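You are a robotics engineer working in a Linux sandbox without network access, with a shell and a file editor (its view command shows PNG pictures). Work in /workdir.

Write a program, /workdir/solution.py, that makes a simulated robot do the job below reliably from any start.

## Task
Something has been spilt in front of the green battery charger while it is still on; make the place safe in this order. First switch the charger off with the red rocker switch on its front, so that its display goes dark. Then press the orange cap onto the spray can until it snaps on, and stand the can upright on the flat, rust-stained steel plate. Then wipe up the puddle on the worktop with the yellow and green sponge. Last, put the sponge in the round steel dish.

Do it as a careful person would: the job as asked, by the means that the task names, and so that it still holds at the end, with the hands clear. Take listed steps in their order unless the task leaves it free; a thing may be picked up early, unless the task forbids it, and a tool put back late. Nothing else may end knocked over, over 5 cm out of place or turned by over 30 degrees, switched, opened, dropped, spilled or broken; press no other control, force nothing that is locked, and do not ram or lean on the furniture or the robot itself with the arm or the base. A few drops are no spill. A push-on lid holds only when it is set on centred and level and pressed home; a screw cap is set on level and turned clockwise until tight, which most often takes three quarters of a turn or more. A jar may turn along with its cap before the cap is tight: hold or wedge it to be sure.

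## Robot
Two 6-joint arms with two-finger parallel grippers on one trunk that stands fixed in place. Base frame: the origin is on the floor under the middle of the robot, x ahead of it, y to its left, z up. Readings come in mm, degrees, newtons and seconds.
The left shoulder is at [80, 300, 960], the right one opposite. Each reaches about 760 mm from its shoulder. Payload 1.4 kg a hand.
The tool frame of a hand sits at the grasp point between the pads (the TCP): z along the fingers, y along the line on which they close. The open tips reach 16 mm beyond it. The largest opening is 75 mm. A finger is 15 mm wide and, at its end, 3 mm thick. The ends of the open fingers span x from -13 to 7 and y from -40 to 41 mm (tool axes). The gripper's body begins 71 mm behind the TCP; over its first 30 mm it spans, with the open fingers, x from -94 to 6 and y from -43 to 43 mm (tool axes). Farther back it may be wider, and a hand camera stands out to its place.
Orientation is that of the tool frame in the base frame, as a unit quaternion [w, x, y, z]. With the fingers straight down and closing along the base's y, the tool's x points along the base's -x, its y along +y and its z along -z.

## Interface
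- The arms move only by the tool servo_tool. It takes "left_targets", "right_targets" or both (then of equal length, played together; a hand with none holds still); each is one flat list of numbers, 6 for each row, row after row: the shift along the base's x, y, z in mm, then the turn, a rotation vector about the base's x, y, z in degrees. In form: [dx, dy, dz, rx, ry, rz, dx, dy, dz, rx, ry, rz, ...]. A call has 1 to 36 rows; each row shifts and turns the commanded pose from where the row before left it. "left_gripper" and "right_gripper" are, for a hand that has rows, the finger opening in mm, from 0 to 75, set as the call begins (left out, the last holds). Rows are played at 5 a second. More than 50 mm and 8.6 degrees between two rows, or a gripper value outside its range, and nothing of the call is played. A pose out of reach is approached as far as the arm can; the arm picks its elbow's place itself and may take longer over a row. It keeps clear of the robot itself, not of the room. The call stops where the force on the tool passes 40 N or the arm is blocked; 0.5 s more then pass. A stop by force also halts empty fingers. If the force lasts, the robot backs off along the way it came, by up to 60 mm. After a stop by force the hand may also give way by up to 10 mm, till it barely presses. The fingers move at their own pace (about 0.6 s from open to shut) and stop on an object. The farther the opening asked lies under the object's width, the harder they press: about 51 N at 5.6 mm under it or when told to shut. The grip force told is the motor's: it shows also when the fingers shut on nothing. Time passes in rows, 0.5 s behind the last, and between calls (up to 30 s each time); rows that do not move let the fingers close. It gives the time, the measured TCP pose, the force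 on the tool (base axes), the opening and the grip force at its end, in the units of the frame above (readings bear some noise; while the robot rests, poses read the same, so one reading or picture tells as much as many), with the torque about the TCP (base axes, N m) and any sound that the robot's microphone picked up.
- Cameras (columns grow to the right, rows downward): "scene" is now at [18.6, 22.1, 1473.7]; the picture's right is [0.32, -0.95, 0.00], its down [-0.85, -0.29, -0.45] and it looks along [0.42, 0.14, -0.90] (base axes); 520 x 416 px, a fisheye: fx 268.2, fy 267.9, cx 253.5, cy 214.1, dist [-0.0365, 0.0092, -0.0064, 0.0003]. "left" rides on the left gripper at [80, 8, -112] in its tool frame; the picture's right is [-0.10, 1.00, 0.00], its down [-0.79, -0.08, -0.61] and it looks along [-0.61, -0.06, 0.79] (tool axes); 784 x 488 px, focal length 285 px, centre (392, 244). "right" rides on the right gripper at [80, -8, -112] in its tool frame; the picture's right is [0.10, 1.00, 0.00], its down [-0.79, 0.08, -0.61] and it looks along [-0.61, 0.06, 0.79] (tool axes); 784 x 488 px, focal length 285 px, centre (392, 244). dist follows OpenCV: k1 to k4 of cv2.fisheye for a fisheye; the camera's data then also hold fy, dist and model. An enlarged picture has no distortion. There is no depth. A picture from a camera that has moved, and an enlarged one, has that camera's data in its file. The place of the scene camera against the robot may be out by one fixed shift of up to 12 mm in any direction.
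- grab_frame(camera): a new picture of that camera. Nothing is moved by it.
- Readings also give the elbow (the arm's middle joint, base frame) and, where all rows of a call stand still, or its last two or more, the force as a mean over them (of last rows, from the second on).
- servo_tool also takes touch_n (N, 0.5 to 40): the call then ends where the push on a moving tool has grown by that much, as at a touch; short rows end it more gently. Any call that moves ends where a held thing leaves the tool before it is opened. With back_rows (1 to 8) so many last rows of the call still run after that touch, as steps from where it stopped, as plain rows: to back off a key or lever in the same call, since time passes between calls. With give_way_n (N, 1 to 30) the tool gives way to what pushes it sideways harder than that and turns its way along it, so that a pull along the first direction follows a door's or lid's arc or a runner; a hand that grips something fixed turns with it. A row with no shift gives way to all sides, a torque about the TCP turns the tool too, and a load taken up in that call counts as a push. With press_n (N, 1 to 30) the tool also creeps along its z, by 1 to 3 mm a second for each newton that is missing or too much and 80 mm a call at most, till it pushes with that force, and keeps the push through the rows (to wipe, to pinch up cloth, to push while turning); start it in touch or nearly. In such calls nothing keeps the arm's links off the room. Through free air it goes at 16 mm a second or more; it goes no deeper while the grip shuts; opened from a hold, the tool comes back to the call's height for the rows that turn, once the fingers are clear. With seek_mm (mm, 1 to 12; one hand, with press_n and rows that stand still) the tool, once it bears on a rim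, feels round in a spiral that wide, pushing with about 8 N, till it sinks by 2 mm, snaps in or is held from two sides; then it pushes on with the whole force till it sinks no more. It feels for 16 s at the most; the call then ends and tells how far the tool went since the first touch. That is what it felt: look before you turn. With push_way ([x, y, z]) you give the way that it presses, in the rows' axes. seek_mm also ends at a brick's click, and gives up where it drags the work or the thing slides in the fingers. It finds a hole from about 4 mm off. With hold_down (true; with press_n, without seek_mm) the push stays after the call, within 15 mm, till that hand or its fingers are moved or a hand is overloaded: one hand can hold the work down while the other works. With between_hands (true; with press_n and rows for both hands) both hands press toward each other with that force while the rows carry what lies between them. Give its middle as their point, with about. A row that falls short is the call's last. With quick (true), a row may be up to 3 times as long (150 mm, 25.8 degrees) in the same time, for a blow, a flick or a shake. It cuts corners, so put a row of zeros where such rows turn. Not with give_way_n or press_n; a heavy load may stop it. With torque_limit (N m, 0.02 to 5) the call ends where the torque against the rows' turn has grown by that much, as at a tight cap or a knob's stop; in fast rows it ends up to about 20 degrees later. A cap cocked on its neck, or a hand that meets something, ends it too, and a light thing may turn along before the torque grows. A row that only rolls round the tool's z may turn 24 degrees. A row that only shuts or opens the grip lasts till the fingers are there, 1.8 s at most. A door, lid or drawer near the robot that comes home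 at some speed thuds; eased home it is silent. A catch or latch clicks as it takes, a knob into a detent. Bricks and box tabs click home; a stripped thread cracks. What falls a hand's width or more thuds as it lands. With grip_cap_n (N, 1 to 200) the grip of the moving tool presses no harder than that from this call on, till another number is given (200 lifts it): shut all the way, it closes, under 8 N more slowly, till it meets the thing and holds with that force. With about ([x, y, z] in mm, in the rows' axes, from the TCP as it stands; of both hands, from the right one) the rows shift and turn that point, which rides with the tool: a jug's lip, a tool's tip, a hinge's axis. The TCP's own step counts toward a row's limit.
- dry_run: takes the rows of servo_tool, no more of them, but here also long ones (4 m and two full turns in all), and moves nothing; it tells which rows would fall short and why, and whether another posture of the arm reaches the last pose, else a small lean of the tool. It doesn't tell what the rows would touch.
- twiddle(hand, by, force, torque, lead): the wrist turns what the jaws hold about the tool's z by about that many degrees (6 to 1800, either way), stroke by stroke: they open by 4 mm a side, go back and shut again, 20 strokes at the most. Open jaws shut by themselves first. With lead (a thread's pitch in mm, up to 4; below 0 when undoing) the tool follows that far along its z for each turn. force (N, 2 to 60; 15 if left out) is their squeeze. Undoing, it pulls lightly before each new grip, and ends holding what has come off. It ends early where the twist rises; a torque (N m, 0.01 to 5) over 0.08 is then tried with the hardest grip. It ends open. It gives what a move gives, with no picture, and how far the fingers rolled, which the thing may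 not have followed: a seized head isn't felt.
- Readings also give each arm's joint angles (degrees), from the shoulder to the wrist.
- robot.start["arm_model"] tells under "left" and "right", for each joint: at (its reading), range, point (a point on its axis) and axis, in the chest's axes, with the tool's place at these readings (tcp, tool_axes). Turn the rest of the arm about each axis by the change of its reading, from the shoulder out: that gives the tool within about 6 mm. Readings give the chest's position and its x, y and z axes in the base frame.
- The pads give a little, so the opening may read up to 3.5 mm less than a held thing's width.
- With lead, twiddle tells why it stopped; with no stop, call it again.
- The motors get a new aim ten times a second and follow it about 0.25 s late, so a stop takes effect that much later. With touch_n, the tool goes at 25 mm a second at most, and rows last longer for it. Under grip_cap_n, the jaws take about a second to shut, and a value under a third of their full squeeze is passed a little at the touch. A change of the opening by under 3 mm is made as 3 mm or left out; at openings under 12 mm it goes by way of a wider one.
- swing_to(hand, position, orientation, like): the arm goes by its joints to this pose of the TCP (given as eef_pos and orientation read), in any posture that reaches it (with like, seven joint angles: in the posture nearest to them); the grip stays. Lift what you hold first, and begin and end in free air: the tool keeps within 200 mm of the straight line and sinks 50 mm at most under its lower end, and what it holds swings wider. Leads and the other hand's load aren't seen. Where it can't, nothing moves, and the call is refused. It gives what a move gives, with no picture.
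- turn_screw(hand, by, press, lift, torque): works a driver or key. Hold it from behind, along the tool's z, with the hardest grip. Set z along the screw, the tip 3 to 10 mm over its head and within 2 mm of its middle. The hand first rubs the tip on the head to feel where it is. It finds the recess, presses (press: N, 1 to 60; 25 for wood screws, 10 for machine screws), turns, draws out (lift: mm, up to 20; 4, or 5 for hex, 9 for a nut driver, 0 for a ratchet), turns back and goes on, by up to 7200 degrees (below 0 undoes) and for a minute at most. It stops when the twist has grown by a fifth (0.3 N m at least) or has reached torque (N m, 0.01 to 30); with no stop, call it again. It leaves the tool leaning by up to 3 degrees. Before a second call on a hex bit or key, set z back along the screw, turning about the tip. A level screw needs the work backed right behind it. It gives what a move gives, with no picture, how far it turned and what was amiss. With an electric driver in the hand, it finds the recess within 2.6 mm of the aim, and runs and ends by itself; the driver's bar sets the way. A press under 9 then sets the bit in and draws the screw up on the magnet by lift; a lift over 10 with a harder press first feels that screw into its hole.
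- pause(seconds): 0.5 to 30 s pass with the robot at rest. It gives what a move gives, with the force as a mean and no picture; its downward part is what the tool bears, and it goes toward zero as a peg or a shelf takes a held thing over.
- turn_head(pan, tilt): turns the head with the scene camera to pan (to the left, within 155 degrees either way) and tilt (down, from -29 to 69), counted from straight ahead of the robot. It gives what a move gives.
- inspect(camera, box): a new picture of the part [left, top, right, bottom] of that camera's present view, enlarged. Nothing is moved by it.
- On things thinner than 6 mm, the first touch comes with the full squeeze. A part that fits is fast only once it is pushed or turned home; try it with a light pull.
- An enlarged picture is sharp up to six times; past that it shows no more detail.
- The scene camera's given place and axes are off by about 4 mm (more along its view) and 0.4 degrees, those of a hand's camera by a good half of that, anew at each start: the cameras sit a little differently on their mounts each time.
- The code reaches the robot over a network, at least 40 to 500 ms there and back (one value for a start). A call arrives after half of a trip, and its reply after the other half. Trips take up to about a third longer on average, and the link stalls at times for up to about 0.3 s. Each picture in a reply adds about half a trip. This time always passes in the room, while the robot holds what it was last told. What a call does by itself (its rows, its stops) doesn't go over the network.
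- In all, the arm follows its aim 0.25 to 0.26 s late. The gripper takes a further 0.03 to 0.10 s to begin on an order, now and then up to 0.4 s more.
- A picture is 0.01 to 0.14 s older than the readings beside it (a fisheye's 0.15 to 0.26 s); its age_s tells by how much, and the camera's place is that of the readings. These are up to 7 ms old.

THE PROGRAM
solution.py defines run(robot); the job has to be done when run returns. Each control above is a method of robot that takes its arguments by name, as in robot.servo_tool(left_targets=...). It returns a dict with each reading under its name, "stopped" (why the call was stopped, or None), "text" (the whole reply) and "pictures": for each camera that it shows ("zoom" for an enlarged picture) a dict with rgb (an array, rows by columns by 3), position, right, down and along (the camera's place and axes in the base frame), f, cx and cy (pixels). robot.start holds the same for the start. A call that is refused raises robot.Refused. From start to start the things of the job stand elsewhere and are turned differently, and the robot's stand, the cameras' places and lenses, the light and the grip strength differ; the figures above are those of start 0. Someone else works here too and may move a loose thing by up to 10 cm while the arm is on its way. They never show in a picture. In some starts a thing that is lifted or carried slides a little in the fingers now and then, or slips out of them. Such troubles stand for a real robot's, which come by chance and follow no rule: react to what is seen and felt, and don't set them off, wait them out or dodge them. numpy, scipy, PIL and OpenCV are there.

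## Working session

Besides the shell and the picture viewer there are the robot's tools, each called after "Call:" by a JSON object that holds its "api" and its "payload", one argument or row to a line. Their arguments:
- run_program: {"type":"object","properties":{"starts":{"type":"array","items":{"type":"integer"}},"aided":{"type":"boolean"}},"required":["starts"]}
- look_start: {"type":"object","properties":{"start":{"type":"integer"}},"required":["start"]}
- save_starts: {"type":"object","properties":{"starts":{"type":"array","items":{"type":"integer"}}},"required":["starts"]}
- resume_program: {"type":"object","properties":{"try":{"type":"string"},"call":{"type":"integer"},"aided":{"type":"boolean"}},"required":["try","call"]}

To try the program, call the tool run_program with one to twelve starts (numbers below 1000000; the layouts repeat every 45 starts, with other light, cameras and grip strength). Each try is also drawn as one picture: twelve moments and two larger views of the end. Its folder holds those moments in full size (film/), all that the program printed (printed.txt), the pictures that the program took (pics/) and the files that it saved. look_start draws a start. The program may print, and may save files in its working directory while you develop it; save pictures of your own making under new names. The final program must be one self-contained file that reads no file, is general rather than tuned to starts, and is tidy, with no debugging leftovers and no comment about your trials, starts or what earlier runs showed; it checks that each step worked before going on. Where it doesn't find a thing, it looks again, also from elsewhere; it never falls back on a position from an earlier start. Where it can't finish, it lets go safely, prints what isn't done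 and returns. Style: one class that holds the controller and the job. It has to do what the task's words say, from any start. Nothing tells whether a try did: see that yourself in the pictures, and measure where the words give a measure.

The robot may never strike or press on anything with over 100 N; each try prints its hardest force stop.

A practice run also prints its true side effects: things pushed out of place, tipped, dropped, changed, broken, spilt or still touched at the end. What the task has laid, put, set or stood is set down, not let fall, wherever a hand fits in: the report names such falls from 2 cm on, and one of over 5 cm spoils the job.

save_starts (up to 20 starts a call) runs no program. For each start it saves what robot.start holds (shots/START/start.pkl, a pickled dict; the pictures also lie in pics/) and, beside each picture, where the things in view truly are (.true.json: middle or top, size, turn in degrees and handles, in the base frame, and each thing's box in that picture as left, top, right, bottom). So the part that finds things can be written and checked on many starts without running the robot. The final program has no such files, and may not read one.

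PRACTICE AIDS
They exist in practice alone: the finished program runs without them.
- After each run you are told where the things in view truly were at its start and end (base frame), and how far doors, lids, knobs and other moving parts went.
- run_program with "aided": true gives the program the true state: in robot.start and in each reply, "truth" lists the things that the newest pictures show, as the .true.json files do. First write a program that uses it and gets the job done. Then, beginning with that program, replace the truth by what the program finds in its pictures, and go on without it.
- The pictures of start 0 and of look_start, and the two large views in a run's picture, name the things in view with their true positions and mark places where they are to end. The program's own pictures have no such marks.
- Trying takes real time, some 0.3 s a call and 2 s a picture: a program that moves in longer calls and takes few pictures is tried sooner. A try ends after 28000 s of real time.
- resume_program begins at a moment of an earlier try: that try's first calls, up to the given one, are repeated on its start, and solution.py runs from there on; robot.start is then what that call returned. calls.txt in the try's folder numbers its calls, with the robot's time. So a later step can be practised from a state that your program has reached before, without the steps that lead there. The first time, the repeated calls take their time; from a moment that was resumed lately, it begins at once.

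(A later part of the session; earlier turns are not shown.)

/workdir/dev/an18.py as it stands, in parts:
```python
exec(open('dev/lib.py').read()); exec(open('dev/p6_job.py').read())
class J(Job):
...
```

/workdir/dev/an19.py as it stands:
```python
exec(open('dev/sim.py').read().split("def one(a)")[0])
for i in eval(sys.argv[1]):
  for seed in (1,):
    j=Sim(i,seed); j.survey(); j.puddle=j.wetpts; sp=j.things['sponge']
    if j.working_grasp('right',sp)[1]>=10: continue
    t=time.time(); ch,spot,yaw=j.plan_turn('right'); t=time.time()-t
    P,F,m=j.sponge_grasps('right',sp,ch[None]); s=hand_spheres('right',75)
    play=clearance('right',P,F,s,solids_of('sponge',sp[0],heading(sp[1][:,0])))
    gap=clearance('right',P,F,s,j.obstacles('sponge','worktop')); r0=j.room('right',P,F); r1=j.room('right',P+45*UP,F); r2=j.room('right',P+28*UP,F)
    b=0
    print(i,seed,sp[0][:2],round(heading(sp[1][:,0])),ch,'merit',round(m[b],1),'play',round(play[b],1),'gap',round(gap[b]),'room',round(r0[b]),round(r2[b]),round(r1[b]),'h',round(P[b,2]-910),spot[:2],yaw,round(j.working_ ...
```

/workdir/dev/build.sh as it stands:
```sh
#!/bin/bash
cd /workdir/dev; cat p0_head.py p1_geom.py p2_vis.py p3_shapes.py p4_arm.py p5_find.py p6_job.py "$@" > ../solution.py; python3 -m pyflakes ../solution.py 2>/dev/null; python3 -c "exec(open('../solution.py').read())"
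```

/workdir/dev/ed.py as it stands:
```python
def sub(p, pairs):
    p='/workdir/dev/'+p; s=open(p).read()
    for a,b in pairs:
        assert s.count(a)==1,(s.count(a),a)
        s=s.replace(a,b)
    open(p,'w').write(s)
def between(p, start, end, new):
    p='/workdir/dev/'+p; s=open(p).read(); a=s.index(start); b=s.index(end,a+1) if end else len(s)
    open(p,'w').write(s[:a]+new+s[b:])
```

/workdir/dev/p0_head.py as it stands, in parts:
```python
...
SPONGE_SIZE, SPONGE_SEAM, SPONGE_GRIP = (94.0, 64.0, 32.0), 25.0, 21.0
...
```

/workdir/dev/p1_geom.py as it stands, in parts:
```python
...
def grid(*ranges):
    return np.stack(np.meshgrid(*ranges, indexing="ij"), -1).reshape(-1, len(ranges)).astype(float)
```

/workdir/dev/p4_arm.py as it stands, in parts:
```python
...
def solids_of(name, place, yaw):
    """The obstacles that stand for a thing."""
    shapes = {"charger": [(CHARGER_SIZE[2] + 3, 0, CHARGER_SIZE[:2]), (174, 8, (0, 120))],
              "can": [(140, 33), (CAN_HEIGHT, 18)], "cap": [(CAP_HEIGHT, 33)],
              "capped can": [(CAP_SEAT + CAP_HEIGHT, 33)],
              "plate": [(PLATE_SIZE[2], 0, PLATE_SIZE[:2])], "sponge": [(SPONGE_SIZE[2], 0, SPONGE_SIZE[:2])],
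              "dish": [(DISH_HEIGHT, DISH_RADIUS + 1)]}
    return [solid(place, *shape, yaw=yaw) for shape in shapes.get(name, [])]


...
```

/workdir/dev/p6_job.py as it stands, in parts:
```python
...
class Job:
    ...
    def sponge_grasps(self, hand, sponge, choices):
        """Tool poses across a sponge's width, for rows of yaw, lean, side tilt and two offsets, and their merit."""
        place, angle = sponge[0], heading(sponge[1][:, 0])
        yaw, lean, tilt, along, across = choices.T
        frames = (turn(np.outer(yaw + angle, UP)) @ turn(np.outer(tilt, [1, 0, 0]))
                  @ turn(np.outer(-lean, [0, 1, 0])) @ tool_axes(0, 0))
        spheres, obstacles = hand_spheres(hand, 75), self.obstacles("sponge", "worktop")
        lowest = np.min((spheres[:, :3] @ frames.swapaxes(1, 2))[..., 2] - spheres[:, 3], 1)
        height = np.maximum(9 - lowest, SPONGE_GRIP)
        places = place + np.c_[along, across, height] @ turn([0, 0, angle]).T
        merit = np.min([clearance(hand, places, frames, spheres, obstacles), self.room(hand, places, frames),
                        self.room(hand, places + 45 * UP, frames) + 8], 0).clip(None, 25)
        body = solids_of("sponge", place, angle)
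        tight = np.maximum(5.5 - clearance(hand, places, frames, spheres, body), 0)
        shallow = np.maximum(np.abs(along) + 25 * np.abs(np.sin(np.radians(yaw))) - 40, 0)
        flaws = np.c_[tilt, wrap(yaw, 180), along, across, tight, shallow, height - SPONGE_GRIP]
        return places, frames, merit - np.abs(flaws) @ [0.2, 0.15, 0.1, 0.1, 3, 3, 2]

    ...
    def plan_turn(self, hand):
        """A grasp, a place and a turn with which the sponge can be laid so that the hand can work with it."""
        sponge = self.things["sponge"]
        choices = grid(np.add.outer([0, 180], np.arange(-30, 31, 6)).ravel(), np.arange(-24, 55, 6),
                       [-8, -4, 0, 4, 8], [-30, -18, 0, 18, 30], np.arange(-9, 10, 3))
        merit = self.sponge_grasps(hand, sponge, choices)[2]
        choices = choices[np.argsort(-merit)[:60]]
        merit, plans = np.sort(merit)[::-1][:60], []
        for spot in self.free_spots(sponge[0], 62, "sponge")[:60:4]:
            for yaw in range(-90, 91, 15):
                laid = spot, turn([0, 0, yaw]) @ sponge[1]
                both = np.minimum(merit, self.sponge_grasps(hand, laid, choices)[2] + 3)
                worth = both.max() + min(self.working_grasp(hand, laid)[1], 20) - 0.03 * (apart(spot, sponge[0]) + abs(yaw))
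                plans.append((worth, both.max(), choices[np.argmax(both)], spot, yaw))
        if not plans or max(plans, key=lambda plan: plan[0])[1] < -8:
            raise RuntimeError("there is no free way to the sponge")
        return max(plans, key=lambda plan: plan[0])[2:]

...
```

```bash
cd /workdir; python3 - <<'E'
exec(open('dev/ed.py').read())
sub('p6_job.py',[
('''        choices = grid(np.add.outer([0, 180], np.arange(-30, 31, 6)).ravel(), np.arange(-24, 55, 6),
                       [-8, -4, 0, 4, 8], [-30, -18, 0, 18, 30], np.arange(-9, 10, 3))
        merit = self.sponge_grasps(hand, sponge, choices)[2]
        choices = choices[np.argsort(-merit)[:60]]
        merit, plans = np.sort(merit)[::-1][:60], []
''','''        choices = grid(np.add.outer([0, 180], np.arange(-32, 33, 8)).ravel(), np.arange(-24, 55, 6),
                       [-6, 0, 6], [-32, -18, 0, 18, 32], [0])
        for spread in (1, 1, 0.7, 0.5, 0.3, 0):
            choices = choices[np.argsort(-self.sponge_grasps(hand, sponge, choices)[2])[:60]]
            if spread:
                choices = np.vstack([choices, *(choices + spread * self.dice.normal(0, [4, 4, 3, 5, 3], (12, 60, 5)))])
        merit, plans = self.sponge_grasps(hand, sponge, choices)[2], []
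'''),
('25 * np.abs(np.sin(np.radians(yaw))) - 40, 0)','25 * np.abs(np.sin(np.radians(yaw))) - 46, 0)'),
('@ [0.2, 0.15, 0.1, 0.1, 3, 3, 2]','@ [0.2, 0.15, 0.1, 0.1, 4, 3, 2]'),
])
sub('p4_arm.py',[('"sponge": [(SPONGE_SIZE[2], 0, SPONGE_SIZE[:2])]','"sponge": [(SPONGE_SIZE[2], 8, np.array(SPONGE_SIZE[:2]) - 16)]')])
E
python3 dev/an19.py 'range(45)'
```

```text
3 1 [ 540.8 -327.7] -94 [14.7 47.2  0.7 39.3  3. ] merit 7.1 play 3.9 gap 24 room 41 28 19 h 23 [ 566.8 -387.7] 45 22 3.3
4 1 [ 528.5 -219.6] 97 [-10.   50.3  -0.1  41.4  -2.2] merit 13.4 play 4.7 gap 59 room 41 27 19 h 22 [ 531.5 -219.6] -15 22 3.3
6 1 [ 587.5 -265.9] 90 [199.3  53.    7.3 -37.7  -2.7] merit -0.7 play 4.2 gap 25 room 36 25 17 h 27 [ 625.5 -250.9] 45 23 3.8
7 1 [ 462.2 -275.6] 92 [-0.  -0.2 -1.9 -0.9  0.2] merit 12.9 play 5.2 gap 64 room 35 22 14 h 25 [ 476.2 -275.6] 15 23 3.8
11 1 [ 596.3 -270.3] -105 [157.4  41.   -4.1 -35.2   2.7] merit -0.4 play 3.7 gap 25 room 40 28 20 h 26 [ 602.3 -270.3] -45 22 3.9
17 1 [ 543.5 -213.6] 95 [-10.1  50.8   0.2  39.9  -1.9] merit 12.5 play 4.5 gap 30 room 37 26 18 h 22 [ 532.5 -198.6] -15 23 3.5Traceback (most recent call last):
  File "/workdir/dev/an19.py", line 6, in <module>
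    t=time.time(); ch,spot,yaw=j.plan_turn('right'); t=time.time()-t
                               ~~~~~~~~~~~^^^^^^^^^
  File "<string>", line 590, in plan_turn
RuntimeError: there is no free way to the sponge
```

```bash
cd /workdir; python3 - <<'E'
exec(open('dev/ed.py').read())
sub('p6_job.py',[('@ [0.2, 0.15, 0.1, 0.1, 4, 3, 2]','@ [0.2, 0.15, 0.15, 0.1, 3, 3, 1.5]'),('[1] < -8:','[1] < -20:'),('- 46, 0)','- 44, 0)')])
E
python3 dev/an19.py '[3,4,6,11,17,18,22,23,27,33,35,41,43]'
```

```text
3 1 [ 540.8 -327.7] -94 [167.   45.1  -3.6  -2.7  -0.9] merit 6.4 play 2.5 gap 28 room 40 26 17 h 25 [ 566.8 -387.7] -30 23 3.4
4 1 [ 528.5 -219.6] 97 [-10.4  49.1   0.1  38.8  -1.6] merit 11.3 play 4.2 gap 58 room 40 27 18 h 22 [ 531.5 -219.6] -15 22 3.5
6 1 [ 587.5 -265.9] 90 [199.2  52.6   7.6 -34.7  -1.2] merit 0.8 play 3.7 gap 28 room 37 25 18 h 27 [ 625.5 -250.9] 45 23 4.0
11 1 [ 596.3 -270.3] -105 [157.4  40.1  -3.8 -35.    2.4] merit 1.0 play 3.7 gap 26 room 37 25 17 h 26 [ 602.3 -270.3] -30 20 3.6
17 1 [ 543.5 -213.6] 95 [-10.1  52.6  -0.2  38.9  -1.7] merit 11.9 play 4.2 gap 29 room 40 29 21 h 22 [ 532.5 -198.6] -15 23 3.1
18 1 [ 596.1 -248.7] -96 [166.7  33.8 -13.1  -2.3  -3.9] merit -4.1 play 3.2 gap 25 room 40 27 18 h 32 [ 604.1 -233.7] -45 20 3.7
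22 1 [ 591.1 -213.1] 111 [189.1  54.6   7.3   0.1   1.4] merit 6.9 play 3.4 gap 53 room 35 24 17 h 27 [ 586.1 -213.1] 15 21 3.6
23 1 [ 520.1 -337.5] 90 [187.4  52.6   0.1 -28.8  -0.2] merit 12.5 play 3.7 gap 25 room 38 26 18 h 22 [ 527.1 -337.5] 30 23 3.5
27 1 [ 682.7 -244.1] 139 [188.9  52.7  -0.3  37.8   1.3] merit 12.3 play 4.6 gap 64 room 33 23 16 h 22 [ 679.7 -244.1] 15 21 3.7
33 1 [ 498.3 -328.7] 95 [182.   30.9   1.3 -39.9  -0.1] merit 12.5 play 5.4 gap 25 room 39 26 17 h 25 [ 485.3 -328.7] 15 22 4.0
35 1 [ 545.4 -131.1] 98 [ -4.9  33.4 -10.6   1.7   2.2] merit 2.0 play 4.0 gap 25 room 39 26 17 h 31 [ 573.4 -146.1] -90 18 3.9
41 1 [ 577.6 -181.1] 94 [-8.5 55.2 -7.4 33.8  0.1] merit 6.4 play 4.7 gap 37 room 37 26 19 h 27 [ 578.6 -181.1] -30 21 3.8
43 1 [ 542.6 -309.6] 98 [187.4  53.3   0.5  -3.5  -0. ] merit 15.0 play 3.4 gap 50 room 42 29 20 h 22 [ 569.6 -309.6] 15 18 4.2
```

```bash
cd /workdir; python3 - <<'E'
exec(open('dev/ed.py').read())
sub('p6_job.py',[('[1] < -20:','[1] < -12:')])
E
dev/build.sh dbg.py
```

```text
(no output)
```

Call:
{"api": "run_program", "payload": {
  "starts": [12,17,23,51,56,63,35,3,27,41,33,43]
}}

```text
start 12: the program ran to its end; ended at 233 s after 152 calls; force stops 0; side effects: none; picture: runs/031_start12/film.png
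truly, at the start (base frame, mm): charger switch middle [669.0, 230.0, 979.0], turned to 12.0 degrees (shut -12.0, open 12.0); brake cleaner can middle [511.0, 286.0, 991.0], turned -48.0 degrees; steel plate middle [570.0, 415.0, 916.0], turned 0.0 degrees; sponge middle [506.0, -172.0, 926.0]; steel parts dish middle [665.0, -269.0, 931.0], turned -77.0 degrees; lid middle [550.0, 190.0, 933.0], turned -90.0 degrees; eighth drawer middle [660.0, -455.0, 757.0], slid to 0.0 (shut 0.0, open 420.0); air chuck middle [775.0, -442.0, 919.0], turned -180.0 degrees; seventh drawer middle [660.0, 99.0, 757.0], slid to 0.0 (shut 0.0, open 420.0); air hose middle [841.0, -275.0, 916.0]
truly, at the end (base frame, mm): charger switch middle [669.0, 230.0, 977.0], turned to -12.0 degrees (shut -12.0, open 12.0); brake cleaner can middle [574.0, 419.0, 1003.0], turned -35.0 degrees; steel plate middle [570.0, 415.0, 916.0], turned 0.0 degrees; sponge middle [666.0, -281.0, 940.0]; steel parts dish middle [665.0, -269.0, 931.0], turned -77.0 degrees; lid middle [574.0, 419.0, 1075.0], turned -111.0 degrees
truly, parts that move: charger switch turns from -12 (shut) to 12 (open) degrees: 12 at the start, -12 to 12 on the way, -12 at the end; eighth drawer slides from 0 (shut) to 420 (open) mm: 0 at the start, 0 to 0 on the way, 0 at the end; seventh drawer slides from 0 (shut) to 420 (open) mm: 0 at the start, 0 to 0 on the way, 0 at the end; socket case lid turns from 180 (shut) to 0 (open) degrees: -0 at the start, -0 to -0 on the way, -0 at the end; nail slides from 0 (shut) to 32 (open) mm: 0 at the start, 0 to 0 on the way, 0 at the end; sixth drawer slides from 0 (shut) to 420 (open) mm: 0 at the start, 0 to 0 on the way, 0 at the end; test button slides from 0 (shut) to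 2 (open) mm: -0 at the start, -0 to -0 on the way, -0 at the end; air switch turns from -12 (shut) to 12 (open) degrees: -12 at the start, -12 to -12 on the way, -12 at the end
The job is done.

start 17: the program ran to its end; ended at 283 s after 174 calls; force stops 0; side effects: none; picture: runs/031_start17/film.png
truly, at the start (base frame, mm): charger switch middle [669.0, 230.0, 979.0], turned to 12.0 degrees (shut -12.0, open 12.0); brake cleaner can middle [619.0, 291.0, 991.0], turned -113.0 degrees; steel plate middle [570.0, 415.0, 916.0], turned 0.0 degrees; sponge middle [533.0, -204.0, 926.0]; steel parts dish middle [667.0, -273.0, 931.0], turned -88.0 degrees; lid middle [550.0, 190.0, 933.0], turned -90.0 degrees; eighth drawer middle [660.0, -455.0, 757.0], slid to 0.0 (shut 0.0, open 420.0); seventh drawer middle [660.0, 99.0, 757.0], slid to 0.0 (shut 0.0, open 420.0); battery charger middle [750.0, 290.0, 997.0], turned -90.0 degrees; red charger lead middle [767.0, 237.0, 921.0]; black charger lead middle [780.0, 286.0, 915.0]; air chuck middle [775.0, -442.0, 919.0], turned -180.0 degrees; black charger clamp middle [755.0, 83.0, 919.0], turned 180.0 degrees; red charger clamp middle [785.0, 102.0, 937.0], turned -167.0 degrees; sixth drawer middle [660.0, 630.0, 757.0], slid to 0.0 (shut 0.0, open 420.0); socket case lid middle [621.0, 684.0, 920.0], turned to -0.0 degrees (shut 180.0, open 0.0)
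truly, at the end (base frame, mm): charger switch middle [669.0, 230.0, 977.0], turned to -11.9 degrees (shut -12.0, open 12.0); brake cleaner can middle [562.0, 408.0, 1003.0], turned -100.0 degrees; steel plate middle [570.0, 415.0, 916.0], turned 0.0 degrees; sponge middle [675.0, -278.0, 940.0]; steel parts dish middle [667.0, -273.0, 931.0], turned -88.0 degrees; lid middle [562.0, 408.0, 1075.0], turned -65.0 degrees
truly, parts that move: charger switch turns from -12 (shut) to 12 (open) degrees: 12 at the start, -12 to 12 on the way, -11.9 at the end; eighth drawer slides from 0 (shut) to 420 (open) mm: 0 at the start, 0 to 0 on the way, 0 at the end; seventh drawer slides from 0 (shut) to 420 (open) mm: 0 at the start, 0 to 0 on the way, 0 at the end; sixth drawer slides from 0 (shut) to 420 (open) mm: 0 at the start, 0 to 0 on the way, 0 at the end; socket case lid turns from 180 (shut) to 0 (open) degrees: -0 at the start, -0 to -0 on the way, -0 at the end; nail slides from 0 (shut) to 32 (open) mm: 0 at the start, 0 to 0 on the way, 0 at the end; test button slides from 0 (shut) to 2 (open) mm: -0 at the start, -0 to -0 on the way, -0 at the end; light button slides from 0 (shut) to 2 (open) mm: -0 at the start, -0 to -0 on the way, -0 at the end
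The job is done.

start 23: the program ran to its end; ended at 296 s after 185 calls; force stops 0; side effects: none; picture: runs/031_start23/film.png
truly, at the start (base frame, mm): charger switch middle [669.0, 180.0, 979.0], turned to 12.0 degrees (shut -12.0, open 12.0); brake cleaner can middle [507.0, 232.0, 991.0], turned 140.0 degrees; steel plate middle [570.0, 365.0, 916.0], turned 0.0 degrees; sponge middle [515.0, -325.0, 926.0]; steel parts dish middle [660.0, -280.0, 931.0], turned -90.0 degrees; lid middle [550.0, 140.0, 933.0], turned -90.0 degrees; eighth drawer middle [660.0, -505.0, 757.0], slid to 0.0 (shut 0.0, open 420.0)
truly, at the end (base frame, mm): charger switch middle [669.0, 180.0, 977.0], turned to -12.0 degrees (shut -12.0, open 12.0); brake cleaner can middle [562.0, 364.0, 1003.0], turned 157.0 degrees; steel plate middle [570.0, 365.0, 916.0], turned 0.0 degrees; sponge middle [666.0, -287.0, 940.0]; steel parts dish middle [660.0, -280.0, 931.0], turned -90.0 degrees; lid middle [562.0, 364.0, 1075.0], turned -116.0 degrees; socket case lid middle [621.0, 634.0, 920.0], turned to -0.0 degrees (shut 180.0, open 0.0)
truly, parts that move: charger switch turns from -12 (shut) to 12 (open) degrees: 12 at the start, -12 to 12 on the way, -12 at the end; eighth drawer slides from 0 (shut) to 420 (open) mm: 0 at the start, 0 to 0 on the way, 0 at the end; seventh drawer slides from 0 (shut) to 420 (open) mm: 0 at the start, 0 to 0 on the way, 0 at the end; socket case lid turns from 180 (shut) to 0 (open) degrees: -0 at the start, -0 to -0 on the way, -0 at the end; nail slides from 0 (shut) to 32 (open) mm: 0 at the start, 0 to 0 on the way, 0 at the end; sixth drawer slides from 0 (shut) to 420 (open) mm: 0 at the start,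 0 to 0 on the way, 0 at the end; boost switch turns from -12 (shut) to 12 (open) degrees: -12 at the start, -12 to -12 on the way, -12 at the end; test button slides from 0 (shut) to 2 (open) mm: -0 at the start, -0 to -0 on the way, -0 at the end
The job is done.

start 51: the program ran to its end; ended at 399 s after 204 calls; force stops 0; side effects: none; picture: runs/031_start51/film.png
truly, at the start (base frame, mm): charger switch middle [669.0, 130.0, 979.0], turned to 12.0 degrees (shut -12.0, open 12.0); brake cleaner can middle [501.0, 175.0, 991.0], turned 179.0 degrees; steel plate middle [570.0, 315.0, 916.0], turned 0.0 degrees; sponge middle [574.0, -253.0, 926.0]; steel parts dish middle [576.0, -410.0, 931.0], turned 171.0 degrees; lid middle [550.0, 90.0, 933.0], turned -90.0 degrees; socket case lid middle [621.0, 584.0, 920.0], turned to -0.0 degrees (shut 180.0, open 0.0); sixth drawer middle [660.0, 530.0, 757.0], slid to 0.0 (shut 0.0, open 420.0); battery charger middle [750.0, 190.0, 997.0], turned -90.0 degrees; eighth drawer middle [660.0, -555.0, 757.0], slid to 0.0 (shut 0.0, open 420.0); black charger lead middle [780.0, 186.0, 915.0]; red charger lead middle [767.0, 137.0, 921.0]; seventh drawer middle [660.0, -1.0, 757.0], slid to 0.0 (shut 0.0, open 420.0); 13 mm wrench middle [816.0, -210.0, 914.0], turned 10.0 degrees; air chuck middle [775.0, -542.0, 919.0], turned -180.0 degrees
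truly, at the end (base frame, mm): charger switch middle [669.0, 130.0, 977.0], turned to -11.9 degrees (shut -12.0, open 12.0); brake cleaner can middle [566.0, 313.0, 1003.0], turned -165.0 degrees; steel plate middle [570.0, 315.0, 916.0], turned 0.0 degrees; sponge middle [584.0, -411.0, 940.0]; steel parts dish middle [576.0, -410.0, 931.0], turned 171.0 degrees; lid middle [566.0, 313.0, 1075.0], turned -123.0 degrees; socket case lid middle [621.0, 584.0, 920.0], turned to -0.0 degrees (shut 180.0, open 0.0)
truly, parts that move: charger switch turns from -12 (shut) to 12 (open) degrees: 12 at the start, -12 to 12 on the way, -11.9 at the end; socket case lid turns from 180 (shut) to 0 (open) degrees: -0 at the start, -0 to -0 on the way, -0 at the end; sixth drawer slides from 0 (shut) to 420 (open) mm: 0 at the start, 0 to 0 on the way, 0 at the end; eighth drawer slides from 0 (shut) to 420 (open) mm: 0 at the start, 0 to 0 on the way, 0 at the end; seventh drawer slides from 0 (shut) to 420 (open) mm: 0 at the start, 0 to 0 on the way, 0 at the end; nail slides from 0 (shut) to 32 (open) mm: 0 at the start, 0 to 0 on the way, 0 at the end; test button slides from 0 (shut) to 2 (open) mm: -0 at the start, -0 to -0 on the way, -0 at the end; light button slides from 0 (shut) to 2 (open) mm: -0 at the start, -0 to -0 on the way, -0 at the end
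Trouble: the fingers did not shut on the sponge.
The job is done.

start 56: the program ran to its end; ended at 203 s after 115 calls; force stops 0; side effects: lubricant can is still touched; sponge was laid on the spill, not wiped over it; picture: runs/031_start56/film.png
truly, at the start (base frame, mm): charger switch middle [669.0, 130.0, 979.0], turned to 12.0 degrees (shut -12.0, open 12.0); brake cleaner can middle [502.0, 204.0, 991.0], turned -92.0 degrees; steel plate middle [570.0, 315.0, 916.0], turned 0.0 degrees; sponge middle [606.0, -261.0, 926.0]; steel parts dish middle [612.0, -424.0, 931.0], turned 7.0 degrees; lid middle [550.0, 90.0, 933.0], turned -90.0 degrees; socket case lid middle [621.0, 584.0, 920.0], turned to -0.0 degrees (shut 180.0, open 0.0); sixth drawer middle [660.0, 530.0, 757.0], slid to 0.0 (shut 0.0, open 420.0); battery charger middle [750.0, 190.0, 997.0], turned -90.0 degrees; eighth drawer middle [660.0, -555.0, 757.0], slid to 0.0 (shut 0.0, open 420.0); black charger lead middle [780.0, 186.0, 915.0]; red charger lead middle [767.0, 137.0, 921.0]; seventh drawer middle [660.0, -1.0, 757.0], slid to 0.0 (shut 0.0, open 420.0); 13 mm wrench middle [816.0, -210.0, 914.0], turned 10.0 degrees; air chuck middle [775.0, -542.0, 919.0], turned -180.0 degrees; air hose middle [841.0, -375.0, 916.0]
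truly, at the end (base frame, mm): charger switch middle [669.0, 130.0, 977.0], turned to -11.9 degrees (shut -12.0, open 12.0); brake cleaner can middle [496.0, 207.0, 991.0], turned -92.0 degrees; steel plate middle [570.0, 315.0, 916.0], turned 0.0 degrees; sponge middle [606.0, -261.0, 926.0]; steel parts dish middle [612.0, -424.0, 931.0], turned 7.0 degrees; lid middle [575.0, 135.0, 933.0], turned -120.0 degrees; battery charger middle [750.0, 190.0, 997.0], turned -90.0 degrees; red charger lead middle [767.0, 138.0, 921.0]; black charger lead middle [780.0, 186.0, 915.0]; black charger clamp middle [755.0, -17.0, 919.0], turned 180.0 degrees; red charger clamp middle [787.0, 4.0, 936.0], turned -162.0 degrees; seventh drawer middle [660.0, -1.0, 757.0], slid to 0.0 (shut 0.0, open 420.0); 13 mm wrench middle [816.0, -210.0, 914.0], turned 10.0 degrees; mower battery middle [950.0, -90.0, 983.0], turned -90.0 degrees; sixth drawer middle [660.0, 530.0, 757.0], slid to 0.0 (shut 0.0, open 420.0)
truly, parts that move: charger switch turns from -12 (shut) to 12 (open) degrees: 12 at the start, -11.9 to 12 on the way, -11.9 at the end; socket case lid turns from 180 (shut) to 0 (open) degrees: -0 at the start, -0 to -0 on the way, -0 at the end; sixth drawer slides from 0 (shut) to 420 (open) mm: 0 at the start, 0 to 0 on the way, 0 at the end; eighth drawer slides from 0 (shut) to 420 (open) mm: 0 at the start, 0 to 0 on the way, 0 at the end; seventh drawer slides from 0 (shut) to 420 (open) mm: 0 at the start, 0 to 0 on the way, 0 at the end
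Trouble: the left hand does not get to its place.
Trouble: the can is not where it was.
Trouble: the left arm does not reach so far.
Trouble: the can is not where it was.
Trouble: the can is not where it was.
Trouble: the left arm does not reach so far.
Not done: press the cap onto the can; stand the can on the plate; wipe up the puddle; put the sponge in the dish.

start 63: the program ran to its end; ended at 321 s after 211 calls; force stops 0; side effects: sponge was laid on the spill, not wiped over it; picture: runs/031_start63/film.png
truly, at the start (base frame, mm): charger switch middle [619.0, 130.0, 979.0], turned to 12.0 degrees (shut -12.0, open 12.0); brake cleaner can middle [547.0, 173.0, 991.0], turned -172.0 degrees; steel plate middle [526.0, 317.0, 916.0], turned -179.0 degrees; sponge middle [584.0, -261.0, 926.0]; steel parts dish middle [572.0, -413.0, 931.0], turned -94.0 degrees; lid middle [500.0, 90.0, 933.0], turned -90.0 degrees; socket case lid middle [571.0, 584.0, 920.0], turned to -0.0 degrees (shut 180.0, open 0.0); sixth drawer middle [610.0, 530.0, 757.0], slid to 0.0 (shut 0.0, open 420.0); eighth drawer middle [610.0, -555.0, 757.0], slid to 0.0 (shut 0.0, open 420.0); battery charger middle [700.0, 190.0, 997.0], turned -90.0 degrees; black charger lead middle [730.0, 186.0, 915.0]; red charger lead middle [717.0, 137.0, 921.0]; seventh drawer middle [610.0, -1.0, 757.0], slid to 0.0 (shut 0.0, open 420.0)
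truly, at the end (base frame, mm): charger switch middle [619.0, 130.0, 977.0], turned to -12.0 degrees (shut -12.0, open 12.0); brake cleaner can middle [527.0, 320.0, 1003.0], turned -154.0 degrees; steel plate middle [526.0, 317.0, 916.0], turned -179.0 degrees; sponge middle [628.0, -272.0, 926.0]; steel parts dish middle [572.0, -413.0, 931.0], turned -94.0 degrees; lid middle [527.0, 320.0, 1075.0], turned -92.0 degrees; socket case lid middle [571.0, 584.0, 920.0], turned to -0.0 degrees (shut 180.0, open 0.0)
truly, parts that move: charger switch turns from -12 (shut) to 12 (open) degrees: 12 at the start, -12 to 12 on the way, -12 at the end; socket case lid turns from 180 (shut) to 0 (open) degrees: -0 at the start, -0 to -0 on the way, -0 at the end; sixth drawer slides from 0 (shut) to 420 (open) mm: 0 at the start, 0 to 0 on the way, 0 at the end; eighth drawer slides from 0 (shut) to 420 (open) mm: 0 at the start, 0 to 0 on the way, 0 at the end; seventh drawer slides from 0 (shut) to 420 (open) mm: 0 at the start, 0 to 0 on the way, 0 at the end; nail slides from 0 (shut) to 32 (open) mm: 0 at the start, 0 to 0 on the way, 0 at the end; air switch turns from -12 (shut) to 12 (open) degrees: -12 at the start, -12 to -12 on the way, -12 at the end; test button slides from 0 (shut) to 2 (open) mm: -0 at the start, -0 to -0 on the way, -0 at the end
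Trouble: the fingers did not shut on the sponge.
Trouble: the right arm was stopped (stopped in row 1 (right hand): the held thing left the tool; the commanded pose is now the measured one).
Trouble: the sponge has slipped out of the fingers.
Trouble: there is no free way to the sponge.
Trouble: the fingers did not shut on the sponge.
Not done: wipe up the puddle; put the sponge in the dish.

start 35: the program ran to its end; ended at 384 s after 240 calls; force stops 0; side effects: none; picture: runs/031_start35/film.png
truly, at the start (base frame, mm): charger switch middle [719.0, 230.0, 979.0], turned to 12.0 degrees (shut -12.0, open 12.0); brake cleaner can middle [667.0, 284.0, 991.0], turned -125.0 degrees; steel plate middle [620.0, 415.0, 916.0], turned 0.0 degrees; sponge middle [544.0, -125.0, 926.0]; steel parts dish middle [590.0, -281.0, 931.0], turned 162.0 degrees; lid middle [600.0, 190.0, 933.0], turned -90.0 degrees; eighth drawer middle [710.0, -455.0, 757.0], slid to 0.0 (shut 0.0, open 420.0); seventh drawer middle [710.0, 99.0, 757.0], slid to 0.0 (shut 0.0, open 420.0); battery charger middle [800.0, 290.0, 997.0], turned -90.0 degrees; red charger lead middle [817.0, 237.0, 921.0]; black charger lead middle [830.0, 286.0, 915.0]
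truly, at the end (base frame, mm): charger switch middle [719.0, 230.0, 977.0], turned to -12.0 degrees (shut -12.0, open 12.0); brake cleaner can middle [627.0, 420.0, 1003.0], turned -112.0 degrees; steel plate middle [620.0, 415.0, 916.0], turned 0.0 degrees; sponge middle [598.0, -130.0, 926.0]; steel parts dish middle [590.0, -281.0, 931.0], turned 162.0 degrees; lid middle [627.0, 420.0, 1075.0], turned -69.0 degrees
truly, parts that move: charger switch turns from -12 (shut) to 12 (open) degrees: 12 at the start, -12 to 12 on the way, -12 at the end; eighth drawer slides from 0 (shut) to 420 (open) mm: 0 at the start, 0 to 0 on the way, 0 at the end; seventh drawer slides from 0 (shut) to 420 (open) mm: 0 at the start, 0 to 0 on the way, 0 at the end; socket case lid turns from 180 (shut) to 0 (open) degrees: -0 at the start, -0 to -0 on the way, -0 at the end; nail slides from 0 (shut) to 32 (open) mm: 0 at the start, 0 to 0 on the way, 0 at the end; sixth drawer slides from 0 (shut) to 420 (open) mm: 0 at the start, 0 to 0 on the way, 0 at the end
Trouble: there is no room to wipe.
Trouble: the right arm does not reach so far.
Trouble: the right arm does not reach so far.
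Trouble: the right arm does not reach so far.
Trouble: the right arm does not reach so far.
Not done: wipe up the puddle; put the sponge in the dish.

start 3: the program ran to its end; ended at 279 s after 177 calls; force stops 0; side effects: none; picture: runs/031_start3/film.png
truly, at the start (base frame, mm): charger switch middle [719.0, 180.0, 979.0], turned to 12.0 degrees (shut -12.0, open 12.0); brake cleaner can middle [649.0, 251.0, 991.0], turned -175.0 degrees; steel plate middle [620.0, 365.0, 916.0], turned 0.0 degrees; sponge middle [546.0, -320.0, 926.0]; steel parts dish middle [687.0, -293.0, 931.0], turned -90.0 degrees; lid middle [600.0, 140.0, 933.0], turned -90.0 degrees; eighth drawer middle [710.0, -505.0, 757.0], slid to 0.0 (shut 0.0, open 420.0); battery charger middle [800.0, 240.0, 997.0], turned -90.0 degrees; seventh drawer middle [710.0, 49.0, 757.0], slid to 0.0 (shut 0.0, open 420.0); socket case lid middle [671.0, 634.0, 920.0], turned to -0.0 degrees (shut 180.0, open 0.0); red charger lead middle [817.0, 187.0, 921.0]; black charger lead middle [830.0, 236.0, 915.0]; sixth drawer middle [710.0, 580.0, 757.0], slid to 0.0 (shut 0.0, open 420.0)
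truly, at the end (base frame, mm): charger switch middle [719.0, 180.0, 977.0], turned to -11.9 degrees (shut -12.0, open 12.0); brake cleaner can middle [610.0, 374.0, 1003.0], turned -163.0 degrees; steel plate middle [620.0, 365.0, 916.0], turned 0.0 degrees; sponge middle [695.0, -295.0, 940.0]; steel parts dish middle [687.0, -293.0, 931.0], turned -90.0 degrees; lid middle [610.0, 374.0, 1075.0], turned -68.0 degrees
truly, parts that move: charger switch turns from -12 (shut) to 12 (open) degrees: 12 at the start, -12 to 12 on the way, -11.9 at the end; eighth drawer slides from 0 (shut) to 420 (open) mm: 0 at the start, 0 to 0 on the way, 0 at the end; seventh drawer slides from 0 (shut) to 420 (open) mm: 0 at the start, 0 to 0 on the way, 0 at the end; socket case lid turns from 180 (shut) to 0 (open) degrees: -0 at the start, -0 to -0 on the way, -0 at the end; sixth drawer slides from 0 (shut) to 420 (open) mm: 0 at the start, 0 to 0 on the way, 0 at the end; nail slides from 0 (shut) to 32 (open) mm: 0 at the start, 0 to 0 on the way, 0 at the end; air switch turns from -12 (shut) to 12 (open) degrees: -12 at the start, -12 to -12 on the way, -12 at the end; test button slides from 0 (shut) to 2 (open) mm: -0 at the start, -0 to -0 on the way, -0 at the end
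The job is done.

start 27: the program ran to its end; ended at 336 s after 183 calls; force stops 0; side effects: none; picture: runs/031_start27/film.png
truly, at the start (base frame, mm): charger switch middle [719.0, 180.0, 979.0], turned to 12.0 degrees (shut -12.0, open 12.0); brake cleaner can middle [652.0, 247.0, 991.0], turned -121.0 degrees; steel plate middle [620.0, 365.0, 916.0], turned 0.0 degrees; sponge middle [695.0, -236.0, 926.0]; steel parts dish middle [675.0, -390.0, 931.0], turned -100.0 degrees; lid middle [600.0, 140.0, 933.0], turned -90.0 degrees; eighth drawer middle [710.0, -505.0, 757.0], slid to 0.0 (shut 0.0, open 420.0); battery charger middle [800.0, 240.0, 997.0], turned -90.0 degrees; seventh drawer middle [710.0, 49.0, 757.0], slid to 0.0 (shut 0.0, open 420.0); socket case lid middle [671.0, 634.0, 920.0], turned to -0.0 degrees (shut 180.0, open 0.0); red charger lead middle [817.0, 187.0, 921.0]; sixth drawer middle [710.0, 580.0, 757.0], slid to 0.0 (shut 0.0, open 420.0)
truly, at the end (base frame, mm): charger switch middle [719.0, 180.0, 977.0], turned to -12.0 degrees (shut -12.0, open 12.0); brake cleaner can middle [623.0, 361.0, 1003.0], turned -112.0 degrees; steel plate middle [620.0, 365.0, 916.0], turned 0.0 degrees; sponge middle [681.0, -389.0, 940.0]; steel parts dish middle [675.0, -390.0, 931.0], turned -100.0 degrees; lid middle [623.0, 361.0, 1075.0], turned -72.0 degrees
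truly, parts that move: charger switch turns from -12 (shut) to 12 (open) degrees: 12 at the start, -12 to 12 on the way, -12 at the end; eighth drawer slides from 0 (shut) to 420 (open) mm: 0 at the start, 0 to 0 on the way, 0 at the end; seventh drawer slides from 0 (shut) to 420 (open) mm: 0 at the start, 0 to 0 on the way, 0 at the end; socket case lid turns from 180 (shut) to 0 (open) degrees: -0 at the start, -0 to -0 on the way, -0 at the end; sixth drawer slides from 0 (shut) to 420 (open) mm: 0 at the start, 0 to 0 on the way, 0 at the end; nail slides from 0 (shut) to 32 (open) mm: 0 at the start, 0 to 0 on the way, 0 at the end; light button slides from 0 (shut) to 2 (open) mm: -0 at the start, -0 to -0 on the way, -0 at the end; test button slides from 0 (shut) to 2 (open) mm: -0 at the start, -0 to -0 on the way, -0 at the end
The job is done.

start 41: the program ran to its end; ended at 310 s after 182 calls; force stops 0; side effects: none; picture: runs/031_start41/film.png
truly, at the start (base frame, mm): charger switch middle [719.0, 180.0, 979.0], turned to 12.0 degrees (shut -12.0, open 12.0); brake cleaner can middle [615.0, 235.0, 991.0], turned -157.0 degrees; steel plate middle [620.0, 365.0, 916.0], turned 0.0 degrees; sponge middle [571.0, -195.0, 926.0]; steel parts dish middle [686.0, -347.0, 931.0], turned -4.0 degrees; lid middle [600.0, 140.0, 933.0], turned -90.0 degrees; eighth drawer middle [710.0, -505.0, 757.0], slid to 0.0 (shut 0.0, open 420.0); battery charger middle [800.0, 240.0, 997.0], turned -90.0 degrees; seventh drawer middle [710.0, 49.0, 757.0], slid to 0.0 (shut 0.0, open 420.0); red charger lead middle [817.0, 187.0, 921.0]; socket case lid middle [671.0, 634.0, 920.0], turned to -0.0 degrees (shut 180.0, open 0.0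); black charger lead middle [830.0, 236.0, 915.0]; sixth drawer middle [710.0, 580.0, 757.0], slid to 0.0 (shut 0.0, open 420.0)
truly, at the end (base frame, mm): charger switch middle [719.0, 180.0, 977.0], turned to -12.0 degrees (shut -12.0, open 12.0); brake cleaner can middle [615.0, 370.0, 1003.0], turned -144.0 degrees; steel plate middle [620.0, 365.0, 916.0], turned 0.0 degrees; sponge middle [689.0, -352.0, 940.0]; steel parts dish middle [686.0, -347.0, 931.0], turned -4.0 degrees; lid middle [615.0, 370.0, 1075.0], turned -108.0 degrees
truly, parts that move: charger switch turns from -12 (shut) to 12 (open) degrees: 12 at the start, -12 to 12 on the way, -12 at the end; eighth drawer slides from 0 (shut) to 420 (open) mm: 0 at the start, 0 to 0 on the way, 0 at the end; seventh drawer slides from 0 (shut) to 420 (open) mm: 0 at the start, 0 to 0 on the way, 0 at the end; socket case lid turns from 180 (shut) to 0 (open) degrees: -0 at the start, -0 to -0 on the way, -0 at the end; sixth drawer slides from 0 (shut) to 420 (open) mm: 0 at the start, 0 to 0 on the way, 0 at the end; nail slides from 0 (shut) to 32 (open) mm: 0 at the start, 0 to 0 on the way, 0 at the end; test button slides from 0 (shut) to 2 (open) mm: -0 at the start, -0 to -0 on the way, -0 at the end; light button slides from 0 (shut) to 2 (open) mm: -0 at the start, -0 to -0 on the way, -0 at the end
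The job is done.

start 33: the program ran to its end; ended at 243 s after 191 calls; force stops 0; side effects: sponge was laid on the spill, not wiped over it; picture: runs/031_start33/film.png
truly, at the start (base frame, mm): charger switch middle [619.0, 180.0, 979.0], turned to 12.0 degrees (shut -12.0, open 12.0); brake cleaner can middle [562.0, 241.0, 991.0], turned 15.0 degrees; steel plate middle [520.0, 365.0, 916.0], turned 0.0 degrees; sponge middle [485.0, -329.0, 926.0]; steel parts dish middle [610.0, -280.0, 931.0], turned -90.0 degrees; lid middle [500.0, 140.0, 933.0], turned -90.0 degrees; eighth drawer middle [610.0, -505.0, 757.0], slid to 0.0 (shut 0.0, open 420.0); battery charger middle [700.0, 240.0, 997.0], turned -90.0 degrees; seventh drawer middle [610.0, 49.0, 757.0], slid to 0.0 (shut 0.0, open 420.0); red charger lead middle [717.0, 187.0, 921.0]; socket case lid middle [571.0, 634.0, 920.0], turned to -0.0 degrees (shut 180.0, open 0.0); black charger lead middle [730.0, 236.0, 915.0]; sixth drawer middle [610.0, 580.0, 757.0], slid to 0.0 (shut 0.0, open 420.0)
truly, at the end (base frame, mm): charger switch middle [619.0, 180.0, 977.0], turned to -12.0 degrees (shut -12.0, open 12.0); brake cleaner can middle [526.0, 370.0, 1003.0], turned 28.0 degrees; steel plate middle [520.0, 365.0, 916.0], turned 0.0 degrees; sponge middle [485.0, -329.0, 926.0]; steel parts dish middle [610.0, -280.0, 931.0], turned -90.0 degrees; lid middle [526.0, 370.0, 1075.0], turned -65.0 degrees; socket case lid middle [571.0, 634.0, 920.0], turned to -0.0 degrees (shut 180.0, open 0.0)
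truly, parts that move: charger switch turns from -12 (shut) to 12 (open) degrees: 12 at the start, -12 to 12 on the way, -12 at the end; eighth drawer slides from 0 (shut) to 420 (open) mm: 0 at the start, 0 to 0 on the way, 0 at the end; seventh drawer slides from 0 (shut) to 420 (open) mm: 0 at the start, 0 to 0 on the way, 0 at the end; socket case lid turns from 180 (shut) to 0 (open) degrees: -0 at the start, -0 to -0 on the way, -0 at the end; sixth drawer slides from 0 (shut) to 420 (open) mm: 0 at the start, 0 to 0 on the way, 0 at the end; nail slides from 0 (shut) to 32 (open) mm: 0 at the start, 0 to 0 on the way, 0 at the end
Trouble: the can is not where it was.
Trouble: the capped can is not to be seen.
Trouble: the capped can is not to be seen.
Trouble: the capped can is not to be seen.
Trouble: the capped can is not to be seen.
Trouble: the capped can is not to be seen.
Not done: stand the can on the plate; wipe up the puddle; put the sponge in the dish.

start 43: the program ran to its end; ended at 210 s after 102 calls; force stops 0; side effects: sponge was laid on the spill, not wiped over it; picture: runs/031_start43/film.png
truly, at the start (base frame, mm): charger switch middle [719.0, 180.0, 979.0], turned to 12.0 degrees (shut -12.0, open 12.0); brake cleaner can middle [561.0, 261.0, 991.0], turned -5.0 degrees; steel plate middle [620.0, 365.0, 916.0], turned 0.0 degrees; sponge middle [545.0, -323.0, 926.0]; steel parts dish middle [714.0, -304.0, 931.0], turned -169.0 degrees; lid middle [600.0, 140.0, 933.0], turned -90.0 degrees; eighth drawer middle [710.0, -505.0, 757.0], slid to 0.0 (shut 0.0, open 420.0)
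truly, at the end (base frame, mm): charger switch middle [719.0, 180.0, 977.0], turned to -12.0 degrees (shut -12.0, open 12.0); brake cleaner can middle [560.0, 263.0, 991.0], turned -7.0 degrees; steel plate middle [620.0, 365.0, 916.0], turned 0.0 degrees; sponge middle [545.0, -323.0, 926.0]; steel parts dish middle [714.0, -304.0, 931.0], turned -169.0 degrees
truly, parts that move: charger switch turns from -12 (shut) to 12 (open) degrees: 12 at the start, -12 to 12 on the way, -12 at the end; eighth drawer slides from 0 (shut) to 420 (open) mm: 0 at the start, 0 to 0 on the way, 0 at the end; seventh drawer slides from 0 (shut) to 420 (open) mm: 0 at the start, 0 to 0 on the way, 0 at the end; socket case lid turns from 180 (shut) to 0 (open) degrees: -0 at the start, -0 to -0 on the way, -0 at the end
Trouble: the can is not where it was.
Trouble: the can is not where it was.
Trouble: the can is not where it was.
Trouble: the can is not where it was.
Trouble: the can is not where it was.
Not done: press the cap onto the can; stand the can on the plate; wipe up the puddle; put the sponge in the dish.
```

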